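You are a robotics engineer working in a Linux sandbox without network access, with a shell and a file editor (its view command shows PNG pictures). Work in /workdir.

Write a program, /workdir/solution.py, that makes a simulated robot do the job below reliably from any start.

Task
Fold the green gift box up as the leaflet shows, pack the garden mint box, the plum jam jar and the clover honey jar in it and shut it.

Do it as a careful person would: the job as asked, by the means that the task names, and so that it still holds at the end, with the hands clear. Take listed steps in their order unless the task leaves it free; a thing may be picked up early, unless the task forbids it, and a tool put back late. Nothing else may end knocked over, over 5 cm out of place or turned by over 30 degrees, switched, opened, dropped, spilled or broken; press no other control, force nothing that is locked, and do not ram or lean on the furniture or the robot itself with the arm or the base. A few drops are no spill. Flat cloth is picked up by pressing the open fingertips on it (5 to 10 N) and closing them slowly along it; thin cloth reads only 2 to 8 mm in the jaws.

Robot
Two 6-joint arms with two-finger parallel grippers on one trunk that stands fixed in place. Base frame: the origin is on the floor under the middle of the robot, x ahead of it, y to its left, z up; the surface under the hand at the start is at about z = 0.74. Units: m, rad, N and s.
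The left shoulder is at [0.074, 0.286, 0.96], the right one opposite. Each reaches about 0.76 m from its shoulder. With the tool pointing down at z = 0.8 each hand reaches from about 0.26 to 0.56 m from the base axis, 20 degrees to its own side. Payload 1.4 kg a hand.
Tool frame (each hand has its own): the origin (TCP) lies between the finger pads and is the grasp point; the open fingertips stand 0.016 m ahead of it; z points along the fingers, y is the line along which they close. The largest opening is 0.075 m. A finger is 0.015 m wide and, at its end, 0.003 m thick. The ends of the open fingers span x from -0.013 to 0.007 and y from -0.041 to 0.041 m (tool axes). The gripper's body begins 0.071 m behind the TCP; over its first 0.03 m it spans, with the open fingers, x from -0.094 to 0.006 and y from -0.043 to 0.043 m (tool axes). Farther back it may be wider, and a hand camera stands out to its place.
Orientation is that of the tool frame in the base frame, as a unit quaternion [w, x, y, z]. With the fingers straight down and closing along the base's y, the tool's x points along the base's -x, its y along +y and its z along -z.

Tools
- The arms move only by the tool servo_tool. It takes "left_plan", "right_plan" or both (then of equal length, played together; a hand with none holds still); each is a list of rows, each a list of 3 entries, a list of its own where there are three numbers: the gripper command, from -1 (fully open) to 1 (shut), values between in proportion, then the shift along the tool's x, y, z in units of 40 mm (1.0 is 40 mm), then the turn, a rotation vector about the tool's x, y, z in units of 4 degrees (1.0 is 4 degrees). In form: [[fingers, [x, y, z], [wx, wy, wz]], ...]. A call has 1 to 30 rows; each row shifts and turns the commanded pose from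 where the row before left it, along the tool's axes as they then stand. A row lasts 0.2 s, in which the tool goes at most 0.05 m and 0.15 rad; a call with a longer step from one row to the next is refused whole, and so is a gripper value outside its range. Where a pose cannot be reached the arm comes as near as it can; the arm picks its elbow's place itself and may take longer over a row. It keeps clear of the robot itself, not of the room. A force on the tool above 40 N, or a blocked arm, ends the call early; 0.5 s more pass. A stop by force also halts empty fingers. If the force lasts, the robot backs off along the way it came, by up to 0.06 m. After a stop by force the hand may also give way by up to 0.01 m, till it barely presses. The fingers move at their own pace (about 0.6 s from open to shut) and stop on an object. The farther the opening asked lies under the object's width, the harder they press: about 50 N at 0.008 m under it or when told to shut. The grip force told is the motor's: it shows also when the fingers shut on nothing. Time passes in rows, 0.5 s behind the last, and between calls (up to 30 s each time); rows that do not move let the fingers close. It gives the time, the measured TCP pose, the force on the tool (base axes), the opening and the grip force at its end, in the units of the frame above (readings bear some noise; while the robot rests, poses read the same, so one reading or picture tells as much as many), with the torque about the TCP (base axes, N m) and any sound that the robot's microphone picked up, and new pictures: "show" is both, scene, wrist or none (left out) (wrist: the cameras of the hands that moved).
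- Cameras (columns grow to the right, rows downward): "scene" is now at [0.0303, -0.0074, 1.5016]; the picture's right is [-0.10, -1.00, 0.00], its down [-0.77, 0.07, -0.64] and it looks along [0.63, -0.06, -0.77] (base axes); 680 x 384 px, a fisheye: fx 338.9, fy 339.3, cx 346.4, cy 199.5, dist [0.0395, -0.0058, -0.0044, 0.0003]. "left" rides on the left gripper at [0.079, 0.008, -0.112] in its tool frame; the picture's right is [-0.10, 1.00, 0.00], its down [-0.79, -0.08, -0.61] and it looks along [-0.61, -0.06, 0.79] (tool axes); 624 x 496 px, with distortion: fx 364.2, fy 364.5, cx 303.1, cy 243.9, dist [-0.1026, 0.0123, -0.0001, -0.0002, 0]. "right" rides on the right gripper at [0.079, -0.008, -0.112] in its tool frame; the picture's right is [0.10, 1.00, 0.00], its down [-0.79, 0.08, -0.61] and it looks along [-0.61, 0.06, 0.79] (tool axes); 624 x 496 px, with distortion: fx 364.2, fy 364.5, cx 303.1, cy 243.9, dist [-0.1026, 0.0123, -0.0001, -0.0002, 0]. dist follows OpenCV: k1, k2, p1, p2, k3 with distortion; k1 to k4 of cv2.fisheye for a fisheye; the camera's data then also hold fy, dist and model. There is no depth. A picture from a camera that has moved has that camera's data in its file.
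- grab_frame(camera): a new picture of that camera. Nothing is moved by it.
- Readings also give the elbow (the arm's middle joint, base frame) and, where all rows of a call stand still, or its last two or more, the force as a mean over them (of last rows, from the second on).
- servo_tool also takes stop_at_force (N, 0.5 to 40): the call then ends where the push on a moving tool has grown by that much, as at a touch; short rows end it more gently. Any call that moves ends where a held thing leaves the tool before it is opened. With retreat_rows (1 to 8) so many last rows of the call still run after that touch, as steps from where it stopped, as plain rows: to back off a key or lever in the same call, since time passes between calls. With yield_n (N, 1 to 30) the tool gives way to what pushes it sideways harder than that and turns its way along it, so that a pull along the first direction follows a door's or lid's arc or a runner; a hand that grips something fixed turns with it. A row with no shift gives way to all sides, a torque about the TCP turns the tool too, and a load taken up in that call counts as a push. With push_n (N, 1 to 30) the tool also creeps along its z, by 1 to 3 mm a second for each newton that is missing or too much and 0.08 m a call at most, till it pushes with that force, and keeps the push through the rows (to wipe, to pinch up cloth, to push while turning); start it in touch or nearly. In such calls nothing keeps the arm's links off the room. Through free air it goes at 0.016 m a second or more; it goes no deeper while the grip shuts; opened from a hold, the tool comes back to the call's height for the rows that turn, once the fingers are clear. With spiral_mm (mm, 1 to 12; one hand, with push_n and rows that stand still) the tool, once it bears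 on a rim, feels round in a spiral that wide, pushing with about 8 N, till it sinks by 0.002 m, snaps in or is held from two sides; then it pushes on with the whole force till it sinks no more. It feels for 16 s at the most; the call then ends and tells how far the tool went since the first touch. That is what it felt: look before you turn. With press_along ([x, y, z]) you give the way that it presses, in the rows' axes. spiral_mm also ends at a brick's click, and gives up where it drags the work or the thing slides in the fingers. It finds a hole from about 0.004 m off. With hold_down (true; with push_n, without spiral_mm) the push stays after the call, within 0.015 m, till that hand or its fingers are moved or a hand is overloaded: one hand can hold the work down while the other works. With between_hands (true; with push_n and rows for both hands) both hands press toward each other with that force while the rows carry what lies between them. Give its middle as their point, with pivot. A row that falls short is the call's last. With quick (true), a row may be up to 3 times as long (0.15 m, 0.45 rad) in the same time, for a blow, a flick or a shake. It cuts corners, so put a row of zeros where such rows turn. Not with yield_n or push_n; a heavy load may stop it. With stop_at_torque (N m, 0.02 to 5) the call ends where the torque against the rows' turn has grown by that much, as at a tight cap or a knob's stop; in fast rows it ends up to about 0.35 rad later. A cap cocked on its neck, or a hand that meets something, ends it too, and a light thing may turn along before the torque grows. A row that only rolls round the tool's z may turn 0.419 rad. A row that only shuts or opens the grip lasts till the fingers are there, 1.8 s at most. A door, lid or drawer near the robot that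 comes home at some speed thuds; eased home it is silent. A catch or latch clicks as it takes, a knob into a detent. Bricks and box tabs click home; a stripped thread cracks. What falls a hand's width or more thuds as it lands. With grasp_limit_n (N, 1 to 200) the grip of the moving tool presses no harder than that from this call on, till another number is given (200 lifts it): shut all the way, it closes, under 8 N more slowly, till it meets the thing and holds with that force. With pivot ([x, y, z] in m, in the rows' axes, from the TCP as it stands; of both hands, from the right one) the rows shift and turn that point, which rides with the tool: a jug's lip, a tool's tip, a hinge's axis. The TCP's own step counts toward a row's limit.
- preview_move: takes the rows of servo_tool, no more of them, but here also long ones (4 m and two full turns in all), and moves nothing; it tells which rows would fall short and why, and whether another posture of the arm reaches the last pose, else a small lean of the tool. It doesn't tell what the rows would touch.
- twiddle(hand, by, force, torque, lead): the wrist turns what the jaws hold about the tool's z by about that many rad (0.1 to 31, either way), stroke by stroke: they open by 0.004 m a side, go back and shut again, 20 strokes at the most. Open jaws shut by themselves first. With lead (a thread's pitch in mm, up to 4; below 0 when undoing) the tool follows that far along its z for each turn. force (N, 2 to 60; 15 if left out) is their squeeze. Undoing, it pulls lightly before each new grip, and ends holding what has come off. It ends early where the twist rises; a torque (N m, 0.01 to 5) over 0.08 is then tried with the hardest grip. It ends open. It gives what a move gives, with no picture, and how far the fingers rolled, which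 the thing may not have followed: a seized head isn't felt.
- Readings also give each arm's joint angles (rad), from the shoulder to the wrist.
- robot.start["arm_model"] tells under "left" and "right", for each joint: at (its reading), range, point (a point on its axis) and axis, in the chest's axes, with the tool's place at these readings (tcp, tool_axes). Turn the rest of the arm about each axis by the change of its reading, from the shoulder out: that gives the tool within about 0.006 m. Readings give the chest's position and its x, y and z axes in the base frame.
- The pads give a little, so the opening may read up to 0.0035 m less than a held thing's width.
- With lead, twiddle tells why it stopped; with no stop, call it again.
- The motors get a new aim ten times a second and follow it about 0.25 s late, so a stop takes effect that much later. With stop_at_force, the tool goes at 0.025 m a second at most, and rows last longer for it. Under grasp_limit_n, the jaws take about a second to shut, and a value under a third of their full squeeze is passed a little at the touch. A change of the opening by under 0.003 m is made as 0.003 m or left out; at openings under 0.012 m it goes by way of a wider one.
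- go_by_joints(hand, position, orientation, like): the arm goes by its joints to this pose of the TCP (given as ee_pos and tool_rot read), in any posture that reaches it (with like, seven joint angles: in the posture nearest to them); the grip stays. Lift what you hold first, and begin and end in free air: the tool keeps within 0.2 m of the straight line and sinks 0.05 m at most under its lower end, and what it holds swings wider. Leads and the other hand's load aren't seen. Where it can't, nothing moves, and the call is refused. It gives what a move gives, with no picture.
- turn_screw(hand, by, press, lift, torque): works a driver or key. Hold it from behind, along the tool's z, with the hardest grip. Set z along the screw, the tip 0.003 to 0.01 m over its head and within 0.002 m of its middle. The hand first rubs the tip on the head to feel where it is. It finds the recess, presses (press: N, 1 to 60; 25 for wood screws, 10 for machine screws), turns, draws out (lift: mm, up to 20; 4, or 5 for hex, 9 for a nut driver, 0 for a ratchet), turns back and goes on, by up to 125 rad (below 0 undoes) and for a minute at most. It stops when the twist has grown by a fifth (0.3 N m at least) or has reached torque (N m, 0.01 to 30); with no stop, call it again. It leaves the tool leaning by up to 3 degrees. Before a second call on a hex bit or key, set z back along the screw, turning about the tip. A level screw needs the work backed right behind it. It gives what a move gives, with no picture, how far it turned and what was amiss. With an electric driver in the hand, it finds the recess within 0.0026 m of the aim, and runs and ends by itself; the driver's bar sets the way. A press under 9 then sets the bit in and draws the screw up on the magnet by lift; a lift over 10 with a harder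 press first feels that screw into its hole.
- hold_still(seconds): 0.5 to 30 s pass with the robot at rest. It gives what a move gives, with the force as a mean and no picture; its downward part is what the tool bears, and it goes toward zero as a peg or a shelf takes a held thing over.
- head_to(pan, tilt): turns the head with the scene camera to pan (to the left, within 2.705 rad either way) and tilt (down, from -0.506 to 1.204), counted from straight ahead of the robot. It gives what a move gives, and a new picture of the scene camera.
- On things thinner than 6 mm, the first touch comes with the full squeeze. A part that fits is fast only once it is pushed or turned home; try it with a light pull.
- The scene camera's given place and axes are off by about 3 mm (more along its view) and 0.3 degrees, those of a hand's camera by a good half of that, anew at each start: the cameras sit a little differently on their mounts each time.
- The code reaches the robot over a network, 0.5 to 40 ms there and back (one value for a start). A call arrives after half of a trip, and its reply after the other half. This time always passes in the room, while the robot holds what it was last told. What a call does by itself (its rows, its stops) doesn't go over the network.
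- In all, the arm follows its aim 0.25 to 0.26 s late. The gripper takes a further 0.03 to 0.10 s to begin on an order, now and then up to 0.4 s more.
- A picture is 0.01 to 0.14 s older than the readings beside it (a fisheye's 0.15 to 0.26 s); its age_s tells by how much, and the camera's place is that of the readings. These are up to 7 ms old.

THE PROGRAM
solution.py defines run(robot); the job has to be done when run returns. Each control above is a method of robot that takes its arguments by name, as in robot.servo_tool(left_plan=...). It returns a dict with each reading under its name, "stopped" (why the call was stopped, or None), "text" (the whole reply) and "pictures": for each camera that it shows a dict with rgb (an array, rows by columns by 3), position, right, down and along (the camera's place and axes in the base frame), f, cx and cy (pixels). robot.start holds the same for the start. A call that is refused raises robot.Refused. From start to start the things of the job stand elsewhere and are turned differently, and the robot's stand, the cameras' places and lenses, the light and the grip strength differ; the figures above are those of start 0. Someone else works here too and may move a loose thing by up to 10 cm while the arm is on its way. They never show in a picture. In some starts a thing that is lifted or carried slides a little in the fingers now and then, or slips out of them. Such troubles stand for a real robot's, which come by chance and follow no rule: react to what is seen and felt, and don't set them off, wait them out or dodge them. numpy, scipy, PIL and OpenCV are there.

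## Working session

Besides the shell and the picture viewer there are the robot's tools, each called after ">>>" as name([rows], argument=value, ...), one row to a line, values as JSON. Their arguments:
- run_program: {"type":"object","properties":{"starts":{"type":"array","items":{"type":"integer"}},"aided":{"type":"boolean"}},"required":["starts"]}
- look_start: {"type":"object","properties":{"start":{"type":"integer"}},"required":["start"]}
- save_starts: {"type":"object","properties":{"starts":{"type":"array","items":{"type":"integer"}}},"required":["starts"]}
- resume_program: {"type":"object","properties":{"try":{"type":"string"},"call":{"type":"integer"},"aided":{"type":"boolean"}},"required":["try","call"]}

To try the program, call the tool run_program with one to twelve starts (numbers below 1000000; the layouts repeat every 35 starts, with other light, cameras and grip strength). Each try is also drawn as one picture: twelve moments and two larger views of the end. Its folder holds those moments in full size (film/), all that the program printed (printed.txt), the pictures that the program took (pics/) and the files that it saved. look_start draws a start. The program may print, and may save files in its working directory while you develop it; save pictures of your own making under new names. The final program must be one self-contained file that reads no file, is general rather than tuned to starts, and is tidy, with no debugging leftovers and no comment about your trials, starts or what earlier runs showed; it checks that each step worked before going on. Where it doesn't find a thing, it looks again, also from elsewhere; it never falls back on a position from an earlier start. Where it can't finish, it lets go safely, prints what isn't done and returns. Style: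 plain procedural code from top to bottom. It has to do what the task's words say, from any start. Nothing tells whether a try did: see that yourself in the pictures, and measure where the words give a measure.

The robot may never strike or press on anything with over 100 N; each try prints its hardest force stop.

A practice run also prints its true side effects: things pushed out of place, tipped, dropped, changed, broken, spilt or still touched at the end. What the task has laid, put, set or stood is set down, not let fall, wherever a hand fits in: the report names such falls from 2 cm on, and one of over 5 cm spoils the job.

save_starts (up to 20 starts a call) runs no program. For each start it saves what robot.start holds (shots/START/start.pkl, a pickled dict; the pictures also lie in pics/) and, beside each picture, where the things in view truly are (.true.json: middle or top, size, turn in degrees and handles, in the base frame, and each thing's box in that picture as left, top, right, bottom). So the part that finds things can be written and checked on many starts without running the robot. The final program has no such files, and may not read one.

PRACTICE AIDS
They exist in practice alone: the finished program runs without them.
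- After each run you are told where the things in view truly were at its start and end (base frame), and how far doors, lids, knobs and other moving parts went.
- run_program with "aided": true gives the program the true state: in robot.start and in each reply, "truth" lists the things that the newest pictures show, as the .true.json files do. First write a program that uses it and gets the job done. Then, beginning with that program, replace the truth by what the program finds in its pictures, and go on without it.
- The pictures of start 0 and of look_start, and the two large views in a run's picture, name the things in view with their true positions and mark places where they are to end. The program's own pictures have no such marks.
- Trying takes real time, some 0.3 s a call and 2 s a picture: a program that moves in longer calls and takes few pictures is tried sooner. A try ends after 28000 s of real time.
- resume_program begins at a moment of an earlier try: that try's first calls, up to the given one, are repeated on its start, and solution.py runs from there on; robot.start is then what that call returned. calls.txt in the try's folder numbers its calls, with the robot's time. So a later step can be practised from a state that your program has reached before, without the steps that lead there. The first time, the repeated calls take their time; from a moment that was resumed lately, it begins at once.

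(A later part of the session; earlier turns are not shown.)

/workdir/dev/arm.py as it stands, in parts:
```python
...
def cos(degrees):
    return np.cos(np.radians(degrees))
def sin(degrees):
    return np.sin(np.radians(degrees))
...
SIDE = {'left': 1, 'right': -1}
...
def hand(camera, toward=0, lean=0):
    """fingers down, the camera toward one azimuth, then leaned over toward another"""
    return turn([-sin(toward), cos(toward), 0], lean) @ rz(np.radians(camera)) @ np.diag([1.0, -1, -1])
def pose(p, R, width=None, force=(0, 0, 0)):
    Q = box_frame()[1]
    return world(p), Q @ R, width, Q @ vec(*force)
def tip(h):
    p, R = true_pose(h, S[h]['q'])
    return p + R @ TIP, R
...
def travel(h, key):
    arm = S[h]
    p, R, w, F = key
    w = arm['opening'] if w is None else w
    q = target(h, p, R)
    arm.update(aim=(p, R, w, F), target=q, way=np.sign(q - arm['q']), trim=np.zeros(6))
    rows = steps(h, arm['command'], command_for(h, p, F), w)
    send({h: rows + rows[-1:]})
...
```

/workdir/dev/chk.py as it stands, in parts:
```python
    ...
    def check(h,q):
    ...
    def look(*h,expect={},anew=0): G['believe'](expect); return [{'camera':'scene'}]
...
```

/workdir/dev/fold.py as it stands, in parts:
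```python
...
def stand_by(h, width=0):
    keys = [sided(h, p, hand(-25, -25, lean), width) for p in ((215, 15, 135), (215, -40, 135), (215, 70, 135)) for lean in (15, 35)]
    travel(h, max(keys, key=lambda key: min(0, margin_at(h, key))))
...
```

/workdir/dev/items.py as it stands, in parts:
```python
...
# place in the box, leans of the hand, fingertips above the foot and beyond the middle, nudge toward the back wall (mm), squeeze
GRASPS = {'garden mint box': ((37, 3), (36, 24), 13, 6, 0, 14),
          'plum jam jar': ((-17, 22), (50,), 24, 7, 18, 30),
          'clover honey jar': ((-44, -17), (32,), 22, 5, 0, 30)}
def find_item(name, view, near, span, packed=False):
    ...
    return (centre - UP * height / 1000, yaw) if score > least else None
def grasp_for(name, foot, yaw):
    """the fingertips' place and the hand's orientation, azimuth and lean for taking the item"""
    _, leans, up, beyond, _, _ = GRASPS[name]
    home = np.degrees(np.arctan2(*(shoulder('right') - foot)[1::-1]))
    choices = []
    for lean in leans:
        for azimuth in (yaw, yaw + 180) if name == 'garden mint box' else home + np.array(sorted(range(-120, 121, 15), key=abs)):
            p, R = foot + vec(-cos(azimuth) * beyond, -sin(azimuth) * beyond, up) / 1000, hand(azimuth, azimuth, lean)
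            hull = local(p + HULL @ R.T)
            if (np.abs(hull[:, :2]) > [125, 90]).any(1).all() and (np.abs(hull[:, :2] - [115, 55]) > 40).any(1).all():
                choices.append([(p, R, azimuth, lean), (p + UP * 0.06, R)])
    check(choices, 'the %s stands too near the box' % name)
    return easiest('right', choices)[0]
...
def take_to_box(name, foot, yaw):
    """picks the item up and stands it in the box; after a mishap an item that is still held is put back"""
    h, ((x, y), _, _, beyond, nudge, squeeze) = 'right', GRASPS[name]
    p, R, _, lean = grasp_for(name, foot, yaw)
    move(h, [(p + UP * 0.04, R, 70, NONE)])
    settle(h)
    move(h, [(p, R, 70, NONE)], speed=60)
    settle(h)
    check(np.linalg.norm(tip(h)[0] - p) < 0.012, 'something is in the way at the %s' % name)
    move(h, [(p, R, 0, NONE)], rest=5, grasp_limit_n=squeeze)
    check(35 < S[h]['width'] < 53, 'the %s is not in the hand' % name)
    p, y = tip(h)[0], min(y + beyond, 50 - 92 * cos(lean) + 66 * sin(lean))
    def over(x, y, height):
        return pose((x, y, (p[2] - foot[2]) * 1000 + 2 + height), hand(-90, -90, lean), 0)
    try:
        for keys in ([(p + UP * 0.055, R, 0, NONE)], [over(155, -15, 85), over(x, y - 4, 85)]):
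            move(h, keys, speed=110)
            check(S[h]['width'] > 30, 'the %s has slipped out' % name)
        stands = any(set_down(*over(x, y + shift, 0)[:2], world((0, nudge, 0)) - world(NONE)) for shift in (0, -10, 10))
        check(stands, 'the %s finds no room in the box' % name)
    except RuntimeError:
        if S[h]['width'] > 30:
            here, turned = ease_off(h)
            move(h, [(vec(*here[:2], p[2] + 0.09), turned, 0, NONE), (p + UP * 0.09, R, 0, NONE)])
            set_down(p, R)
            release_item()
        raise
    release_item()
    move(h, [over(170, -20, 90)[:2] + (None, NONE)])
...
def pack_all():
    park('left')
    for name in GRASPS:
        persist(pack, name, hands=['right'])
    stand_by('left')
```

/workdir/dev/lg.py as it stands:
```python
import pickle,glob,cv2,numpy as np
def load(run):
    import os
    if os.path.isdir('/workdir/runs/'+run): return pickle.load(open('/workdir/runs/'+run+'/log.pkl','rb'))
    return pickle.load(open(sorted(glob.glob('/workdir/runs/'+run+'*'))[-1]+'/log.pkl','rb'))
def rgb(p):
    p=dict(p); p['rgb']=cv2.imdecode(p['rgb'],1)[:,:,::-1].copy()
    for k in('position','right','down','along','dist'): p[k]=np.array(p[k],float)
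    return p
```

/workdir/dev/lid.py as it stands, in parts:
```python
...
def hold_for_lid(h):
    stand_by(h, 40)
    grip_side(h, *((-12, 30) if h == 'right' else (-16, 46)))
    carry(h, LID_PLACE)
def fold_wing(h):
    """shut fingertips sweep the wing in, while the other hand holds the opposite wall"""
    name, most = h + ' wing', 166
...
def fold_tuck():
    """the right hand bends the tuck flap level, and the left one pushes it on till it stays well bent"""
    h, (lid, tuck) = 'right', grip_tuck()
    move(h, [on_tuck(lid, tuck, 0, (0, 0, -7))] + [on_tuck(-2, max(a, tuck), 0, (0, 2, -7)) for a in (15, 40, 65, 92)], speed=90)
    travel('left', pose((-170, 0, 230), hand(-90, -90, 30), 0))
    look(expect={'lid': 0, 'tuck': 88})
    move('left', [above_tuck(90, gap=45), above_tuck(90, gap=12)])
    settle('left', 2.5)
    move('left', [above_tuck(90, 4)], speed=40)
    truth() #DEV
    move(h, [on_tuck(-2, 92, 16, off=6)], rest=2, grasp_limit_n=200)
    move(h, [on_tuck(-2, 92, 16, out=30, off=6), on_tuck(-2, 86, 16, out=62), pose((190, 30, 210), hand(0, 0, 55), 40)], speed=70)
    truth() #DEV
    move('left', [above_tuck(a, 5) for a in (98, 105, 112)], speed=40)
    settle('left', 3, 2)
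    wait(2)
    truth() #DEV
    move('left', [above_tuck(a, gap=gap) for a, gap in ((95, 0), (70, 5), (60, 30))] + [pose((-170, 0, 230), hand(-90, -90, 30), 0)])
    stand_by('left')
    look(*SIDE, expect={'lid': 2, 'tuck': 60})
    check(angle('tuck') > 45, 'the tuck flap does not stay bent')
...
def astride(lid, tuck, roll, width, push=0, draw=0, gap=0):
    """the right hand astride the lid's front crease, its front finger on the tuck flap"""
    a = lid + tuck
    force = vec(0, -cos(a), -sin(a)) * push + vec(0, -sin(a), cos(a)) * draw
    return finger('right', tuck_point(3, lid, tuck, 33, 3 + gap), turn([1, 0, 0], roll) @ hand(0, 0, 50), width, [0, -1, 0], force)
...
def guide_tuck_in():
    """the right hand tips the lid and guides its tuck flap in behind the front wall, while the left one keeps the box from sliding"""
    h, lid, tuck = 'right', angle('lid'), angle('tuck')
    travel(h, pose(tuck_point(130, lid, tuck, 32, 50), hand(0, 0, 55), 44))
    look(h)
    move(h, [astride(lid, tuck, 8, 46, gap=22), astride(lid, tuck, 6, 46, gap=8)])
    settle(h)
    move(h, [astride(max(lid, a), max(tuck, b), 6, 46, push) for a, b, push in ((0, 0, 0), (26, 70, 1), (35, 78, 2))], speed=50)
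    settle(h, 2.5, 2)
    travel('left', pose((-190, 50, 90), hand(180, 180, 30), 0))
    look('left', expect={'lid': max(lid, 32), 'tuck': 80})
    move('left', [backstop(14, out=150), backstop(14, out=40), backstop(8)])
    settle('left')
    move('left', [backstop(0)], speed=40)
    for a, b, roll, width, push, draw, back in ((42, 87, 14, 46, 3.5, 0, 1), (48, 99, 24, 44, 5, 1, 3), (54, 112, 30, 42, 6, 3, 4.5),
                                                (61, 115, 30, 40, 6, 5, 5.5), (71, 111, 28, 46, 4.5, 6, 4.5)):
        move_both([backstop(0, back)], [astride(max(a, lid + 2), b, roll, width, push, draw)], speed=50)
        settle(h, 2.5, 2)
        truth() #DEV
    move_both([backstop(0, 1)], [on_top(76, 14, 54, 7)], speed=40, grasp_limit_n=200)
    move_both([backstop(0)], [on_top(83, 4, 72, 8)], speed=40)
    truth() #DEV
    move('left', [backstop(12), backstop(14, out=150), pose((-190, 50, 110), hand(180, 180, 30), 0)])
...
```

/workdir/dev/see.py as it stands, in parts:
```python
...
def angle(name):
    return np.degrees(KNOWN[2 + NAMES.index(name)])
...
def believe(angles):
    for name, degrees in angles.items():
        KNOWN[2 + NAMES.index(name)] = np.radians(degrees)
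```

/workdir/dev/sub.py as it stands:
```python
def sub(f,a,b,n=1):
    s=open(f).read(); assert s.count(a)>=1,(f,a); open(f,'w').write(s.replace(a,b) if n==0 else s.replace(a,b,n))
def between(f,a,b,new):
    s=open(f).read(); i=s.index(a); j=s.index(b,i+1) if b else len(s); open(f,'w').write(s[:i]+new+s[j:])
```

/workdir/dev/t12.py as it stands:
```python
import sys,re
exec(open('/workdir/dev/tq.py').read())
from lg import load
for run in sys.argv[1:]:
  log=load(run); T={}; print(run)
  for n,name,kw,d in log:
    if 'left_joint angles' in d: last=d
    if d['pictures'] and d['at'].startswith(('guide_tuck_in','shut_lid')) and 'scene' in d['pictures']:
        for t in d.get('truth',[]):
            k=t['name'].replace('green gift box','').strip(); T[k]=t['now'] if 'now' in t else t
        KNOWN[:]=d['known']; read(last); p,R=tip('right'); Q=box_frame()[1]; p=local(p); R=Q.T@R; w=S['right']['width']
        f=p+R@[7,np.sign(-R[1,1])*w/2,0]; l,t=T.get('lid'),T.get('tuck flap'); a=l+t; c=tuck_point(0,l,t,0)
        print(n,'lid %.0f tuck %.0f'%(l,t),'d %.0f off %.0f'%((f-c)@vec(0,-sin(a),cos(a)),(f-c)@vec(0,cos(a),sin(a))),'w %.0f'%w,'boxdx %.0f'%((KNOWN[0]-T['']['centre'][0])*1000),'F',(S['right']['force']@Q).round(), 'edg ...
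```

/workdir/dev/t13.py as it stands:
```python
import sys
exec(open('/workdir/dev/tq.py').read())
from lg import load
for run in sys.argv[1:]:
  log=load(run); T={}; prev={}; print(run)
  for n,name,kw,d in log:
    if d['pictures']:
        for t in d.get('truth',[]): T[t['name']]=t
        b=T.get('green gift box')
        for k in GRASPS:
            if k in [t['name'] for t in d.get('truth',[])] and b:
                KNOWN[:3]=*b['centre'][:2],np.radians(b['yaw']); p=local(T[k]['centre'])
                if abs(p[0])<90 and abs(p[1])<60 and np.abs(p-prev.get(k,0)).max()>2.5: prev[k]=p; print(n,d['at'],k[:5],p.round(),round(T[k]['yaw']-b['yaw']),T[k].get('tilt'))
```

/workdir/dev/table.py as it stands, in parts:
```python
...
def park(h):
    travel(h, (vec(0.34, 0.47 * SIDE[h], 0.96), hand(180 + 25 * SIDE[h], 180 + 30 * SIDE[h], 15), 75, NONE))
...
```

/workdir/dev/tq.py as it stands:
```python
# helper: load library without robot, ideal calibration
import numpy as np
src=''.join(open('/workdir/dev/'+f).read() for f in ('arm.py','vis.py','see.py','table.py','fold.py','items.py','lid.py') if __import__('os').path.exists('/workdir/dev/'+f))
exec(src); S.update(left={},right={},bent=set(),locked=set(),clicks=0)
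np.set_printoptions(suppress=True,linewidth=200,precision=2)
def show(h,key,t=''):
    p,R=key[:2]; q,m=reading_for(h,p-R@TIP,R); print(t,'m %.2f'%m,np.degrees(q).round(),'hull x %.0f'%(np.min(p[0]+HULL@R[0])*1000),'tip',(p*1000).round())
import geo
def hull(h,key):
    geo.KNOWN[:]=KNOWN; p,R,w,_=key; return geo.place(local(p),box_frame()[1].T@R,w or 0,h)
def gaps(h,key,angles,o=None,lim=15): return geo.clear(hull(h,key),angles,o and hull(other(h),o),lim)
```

View /workdir/dev/t.jpg

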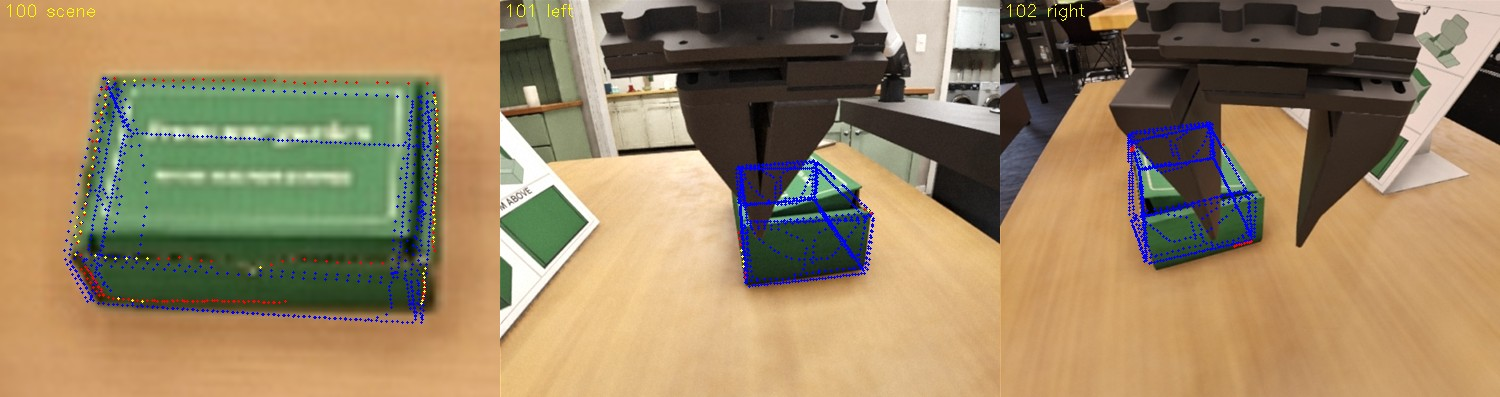

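```bash
cd /workdir/dev
cat > ed.py <<'E'
from sub import *
sub('items.py',"((37, 3), (36, 24), 13, 6, 0, 14)","((36, 7), (36, 24), 13, 6, 0, 14)")
sub('items.py',"((-44, -17), (32,)","((-44, -14), (32,)")
sub('items.py',"""def grasp_for(name, foot, yaw):
    \"\"\"the fingertips' place and the hand's orientation, azimuth and lean for taking the item\"\"\"
    _, leans, up, beyond, _, _ = GRASPS[name]
""","""def grasp_for(name, foot, yaw):
    \"\"\"for taking the item: the fingertips' place, the hand's orientation, azimuth and lean, and how far beyond the middle it grips\"\"\"
    (_, y), leans, up, farthest, _, _ = GRASPS[name]
""")
sub('items.py',"""    for lean in leans:
        for azimuth""","""    for lean in leans:
        clear_of_lid = 50 - 92 * cos(lean) + 66 * sin(lean)
        beyond = min(farthest, clear_of_lid - y)
        for azimuth""")
sub('items.py',"[(p, R, azimuth, lean), (p","[(p, R, azimuth, lean, beyond), (p")
sub('items.py',"""((x, y), _, _, beyond, nudge, squeeze) = 'right', GRASPS[name]
    p, R, _, lean = grasp_for""","""((x, y), *_, nudge, squeeze) = 'right', GRASPS[name]
    p, R, _, lean, beyond = grasp_for""")
sub('items.py',"p, y = tip(h)[0], min(y + beyond, 50 - 92 * cos(lean) + 66 * sin(lean))","p, y = tip(h)[0], y + beyond")
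sub('items.py',"for shift in (0, -10, 10))","for shift in (0, -7, 7))")
sub('lid.py',"for a in (98, 105, 112)]","for a in (98, 107)]")
sub('lid.py',"[astride(lid, tuck, 8, 46, gap=22), astride(lid, tuck, 6, 46, gap=8)]","[astride(lid, tuck, 8, 42, gap=22), astride(lid, tuck, 6, 42, gap=8)]")
sub('lid.py',"max(tuck, b), 6, 46, push)","max(tuck, b), 6, 42, push)")
sub('lid.py',"((42, 87, 14, 46, 3.5, 0, 1), (48, 99, 24, 44, 5, 1, 3), (54, 112, 30, 42, 6, 3, 4.5),","((42, 87, 15, 41, 3.5, 0, 1), (48, 99, 25, 40, 5, 1, 3), (54, 111, 30, 40, 6, 3, 4.5),")
sub('lid.py',"(61, 115, 30, 40, 6, 5, 5.5), (71, 111, 28, 46, 4.5, 6, 4.5))","(61, 113, 30, 40, 6, 5, 5.5), (70, 108, 28, 46, 4.5, 6, 4.5))")
sub('lid.py',"""    stand_by(h, 40)
    believe({'lid': 90, 'tuck': 88})
    look(*SIDE, anew=[['lid', 'tuck']])
    check(angle('lid') > 86 and angle('tuck') > 78, 'the lid is not shut')
""","""    park('left')
    travel(h, pose((185, 0, 195), hand(0, 0, 45), 75))
    believe({'lid': 90, 'tuck': 88})
    look(h, anew=[['lid']])
    check(angle('lid') > 86, 'the lid is not shut')
""")
E
python3 ed.py && ./mk tidy && python3 chk.py 5 f 2>&1| grep -E "Err|tuck|tip_|park|sim" | grep -v "plate/lid" | cut -c1-200; python3 chk.py all f pack 2>&1 | grep -vE "tray shift" | grep -E "Err|Try|take|look_|set_|rele|drag" | cut -c1-220;  ./mk lid wings 082_start22 082_start24
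```

```text
5 sim time, calls [802. 407.]
tip_lid:3<shut_lid:7 r.q4 1@5
guide_tuck_in:7<shut_lid:9 r.plate/tuck 9@5
guide_tuck_in:11<shut_lid:9 l.q4 3@5
take_to_box:6<pack:5 r.f+/clove 0@4, r.q3 3@1, r.wrist/BODY 171@1, r.cam/BODY 115@1, r.f-/clove 0@28
take_to_box:9<pack:5 r.f+/clove 0@4, r.q3 3@1, r.wrist/BODY 171@1, r.cam/BODY 115@1, r.f-/clove 0@28
look_closely:4<seek:9 r.cam/BODY 137@1, r.cam/right wing 3@17, r.q4 0@24, r.far 29@24
take_to_box:4<pack:5 r.cam/BODY 115@1, r.wrist/BODY 171@1, r.cam/right wing 0@17
take_to_box:16<pack:5 r.wrist/BODY 171@1, r.cam/BODY 115@1
resume 082_start22 1256
resume 082_start24 964
```

>>> resume_program(try="082_start22", call=1256, aided=true)

```text
start 22: the program ran to its end; ended at 1610 s after 179 calls; force stops 0; side effects: gift tray was pushed out of place; picture: runs/085_start22/film.png
truly, at the start (base frame, m): green gift box middle [0.391, 0.318, 0.741], turned -124.0 degrees; garden mint box middle [0.277, -0.127, 0.758], turned 128.0 degrees; green gift box inside top [0.394, 0.316, 0.743], turned -124.0 degrees; plum jam jar middle [0.409, -0.026, 0.764], turned 128.0 degrees; clover honey jar middle [0.343, -0.076, 0.764], turned 128.0 degrees; preserves tray middle [0.341, -0.078, 0.745], turned 128.0 degrees; green gift box front wall middle [0.316, 0.368, 0.741], turned to 0.0 degrees (shut 90.0, open 0.0); green gift box right front ear middle [0.249, 0.268, 0.741], turned to -0.0 degrees (shut 90.0, open 0.0); green gift box right outer wall middle [0.318, 0.21, 0.741], turned to -0.0 degrees (shut 90.0, open 0.0); green gift box right inner wall middle [0.279, 0.153, 0.741], turned to 0.0 degrees (shut 90.0, open 0.0); green gift box right wall top middle [0.298, 0.181, 0.741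], turned to 0.0 degrees (shut 90.0, open 0.0); green gift box back wall middle [0.466, 0.267, 0.741], turned to -0.0 degrees (shut 90.0, open 0.0); green gift box right back ear middle [0.397, 0.167, 0.741], turned to 0.0 degrees (shut 90.0, open 0.0); green gift box left front ear middle [0.385, 0.468, 0.741], turned to -0.0 degrees (shut 90.0, open 0.0); green gift box left outer wall middle [0.464, 0.425, 0.741], turned to -0.0 degrees (shut 90.0, open 0.0); green gift box right lid wing middle [0.478, 0.125, 0.741], turned to 0.0 degrees (shut 90.0, open 0.0)
truly, at the end (base frame, m): green gift box middle [0.417, 0.166, 0.741], turned -87.0 degrees; green gift box right wall top middle [0.422, 0.071, 0.805], turned to 87.1 degrees (shut 90.0, open 0.0); green gift box right lid wing middle [0.418, 0.083, 0.793], turned to 99.7 degrees (shut 90.0, open 0.0); green gift box right outer wall middle [0.422, 0.068, 0.773], turned to 89.6 degrees (shut 90.0, open 0.0); green gift box lid middle [0.418, 0.166, 0.815], turned to 78.2 degrees (shut 90.0, open 0.0); green gift box tuck flap middle [0.361, 0.163, 0.798], turned to 99.2 degrees (shut 90.0, open 0.0); green gift box back wall middle [0.475, 0.169, 0.773], turned to 91.0 degrees (shut 90.0, open 0.0); green gift box front wall middle [0.358, 0.163, 0.773], turned to 89.5 degrees (shut 90.0, open 0.0); green gift box left wall top middle [0.412, 0.261, 0.805], turned to 84.2 degrees (shut 90.0, open 0.0); green gift box left lid wing middle [0.409, 0.249, 0.793], turned to 98.6 degrees (shut 90.0, open 0.0); green gift box left outer wall middle [0.412, 0.265, 0.773], turned to 89.6 degrees (shut 90.0, open 0.0); preserves tray middle [0.346, -0.293, 0.745], turned 128.0 degrees
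truly, parts that move: green gift box front wall turns from 90 (shut) to 0 (open) degrees: 0 at the start, 0 to 89.5 on the way, 89.5 at the end; green gift box right front ear turns from 90 (shut) to 0 (open) degrees: -0 at the start, -0 to 89.5 on the way, 89.5 at the end; green gift box right outer wall turns from 90 (shut) to 0 (open) degrees: -0 at the start, -0 to 89.6 on the way, 89.6 at the end; green gift box right inner wall turns from 90 (shut) to 0 (open) degrees: 0 at the start, 0 to 92.2 on the way, 92.2 at the end; green gift box right wall top turns from 90 (shut) to 0 (open) degrees: 0 at the start, 0 to 87.2 on the way, 87.1 at the end; green gift box back wall turns from 90 (shut) to 0 (open) degrees: -0 at the start, -0 to 91.2 on the way, 91 at the end; green gift box right back ear turns from 90 (shut) to 0 (open) degrees: 0 at the start, 0 to 89.5 on the way, 89.5 at the end; green gift box left front ear turns from 90 (shut) to 0 (open) degrees: -0 at the start, -0 to 89.5 on the way, 89.5 at the end
RuntimeError: the lid is not shut
```

```bash
cd /workdir/dev && r=$(ls ../runs | tail -1); W=250 ./lk $r 0 300 | sed -E 's/F=[89][0-9] rfe.*lbe=9[0-9]/../' | grep -E "shut_lid|Try|persist|^!" | cut -c1-150; python3 t12.py $r | head -9
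```

```text
L #109 shut_lid:21 422 172 -87 err 5 6 -0 296/6,155/9 lid 75(78) | .. lid=78 lw=99 tuck=99
Trying again, as the lid is not shut
L #130 persist:18 422 171 -87 err 5 5 -0 294/5,113/20,153/5 lid 86(78) tuck 88(99) | .. lid=78 lw=99 tuck=99
L #133 shut_lid:12 422 171 -87 err 5 5 -0 200/2,57/27 | .. lid=78 lw=99 tuck=99
L #144 shut_lid:21 422 172 -87 err 5 6 -0 295/6,157/14 lid 76(78) | .. lid=78 lw=99 tuck=99
Trying again, as the lid is not shut
L #165 persist:18 422 171 -87 err 5 5 -0 292/5,117/14,149/7 lid 86(78) tuck 88(99) | .. lid=78 lw=99 tuck=99
L #168 shut_lid:12 422 171 -87 err 5 5 -0 203/4,61/27 | .. lid=78 lw=99 tuck=99
L #179 shut_lid:21 422 172 -87 err 5 6 -0 297/6,157/14 lid 76(78) | .. lid=78 lw=99 tuck=99
085_start22
59 lid 19 tuck 59 d 49 off 44 w 44 boxdx 6 F [ 2. -2. -1.] edge [-32. 184.]
69 lid 29 tuck 86 d 46 off 3 w 41 boxdx 6 F [ 3. -3.  2.] edge [-46. 141.]
79 lid 35 tuck 99 d 46 off 6 w 41 boxdx 6 F [ 4. -3.  2.] edge [-46. 120.]
83 lid 42 tuck 107 d 43 off 3 w 42 boxdx 2 F [-3.  2.  2.] edge [-45. 102.]
87 lid 48 tuck 115 d 43 off 2 w 40 boxdx 0 F [ 0. -1.  0.] edge [-41.  87.]
91 lid 59 tuck 115 d 40 off 1 w 40 boxdx 0 F [-2.  1.  2.] edge [-43.  68.]
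95 lid 73 tuck 105 d 33 off -0 w 46 boxdx 0 F [ 2. -3.  1.] edge [-51.  42.]
98 lid 78 tuck 99 d 23 off 26 w 73 boxdx 0 F [ 2. -1.  6.] edge [-54.  32.]
```

```bash
cd /workdir/dev && ls && cat mk && ./mk tidy; wc -l arm.py vis.py see.py table.py fold.py items.py lid.py main.py dbg.py stages.py; python3 chk.py 5 30 f 2>&1 | tail -5
```

```text
arm.py
arm0.py
ba.py
base.py
blank0.py
blank1.py
cal.pkl
cal2.pkl
cam.py
chk.py
cm.py
dbg.py
dr.py
ed.py
f2.py
feas.py
fl.py
fold.py
fr.py
fr2.py
fr3.py
geo.py
hit.py
items.py
kin.py
lay.py
lg.py
lg2.py
lid.py
lk
log.pkl
main.py
marks.pkl
mk
motion.py
old
ortho.png
out.txt
pin.py
pin2.py
pr
pvx.pkl
see.py
sh.py
st.py
stages.py
sub.py
t.jpg
t.png
t1.py
t10.py
t11.py
t12.py
t13.py
t2.png
t2.py
t3.py
t4.py
t5.py
t6.py
t7.py
t8.py
t9.py
table.py
tabs.py
tq.py
tv.py
v1.py
v2.py
v3.py
v4.py
vis.py
vis0.py
#!/usr/bin/env python3
# mk LASTSTAGE [MARK RUN...]
import sys,os,glob,pickle,re
os.chdir('/workdir/dev')
src=''.join(open(f).read() for f in ['arm.py','vis.py','see.py','table.py','fold.py','items.py','lid.py','dbg.py','stages.py'] if os.path.exists(f))
src+='\nLAST=%r\n'%sys.argv[1]
if len(sys.argv)>2:
    R={}
    for pat in sys.argv[3:]:
      for run in sorted(glob.glob('/workdir/runs/'+pat+'*')):
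        m=re.findall(r'MARK %s (\d+)'%sys.argv[2],open(run+'/out.txt').read())
        if not m: continue
        n=int(m[-1])+int(open(run+'/calls.txt').read().strip().split('\n')[-1].split()[0])-pickle.load(open(run+'/log.pkl','rb'))[-1][0]
        R[sys.argv[2],run]=pickle.load(open(run+'/marks.pkl','rb'))[sys.argv[2]]
        print('resume',os.path.basename(run),n)
    src+='\nRESUME=%r\n'%R
open('/workdir/solution.py','w').write(src); compile(src,'s','exec')
  273 arm.py
   31 vis.py
  227 see.py
  214 table.py
  453 fold.py
  127 items.py
  152 lid.py
   20 main.py
   91 dbg.py
    1 stages.py
 1589 total
bear:8<shut_lid:15 r.plate/lid 0@5, r.plate/tuck 0@5, r.plate/right wing 6@5, r.wrist/tuck 0@5
shut_lid:17<close_lid:2 r.plate/lid 0@5, r.plate/tuck 0@5, r.plate/right wing 6@30, r.wrist/tuck 0@30
stand_by:2<fold_front_ear:27 r.far 29@30
stand_by:2<raise_back:22 r.far 29@30
stand_by:2<fold_back_and_right:7 r.far 29@30
```

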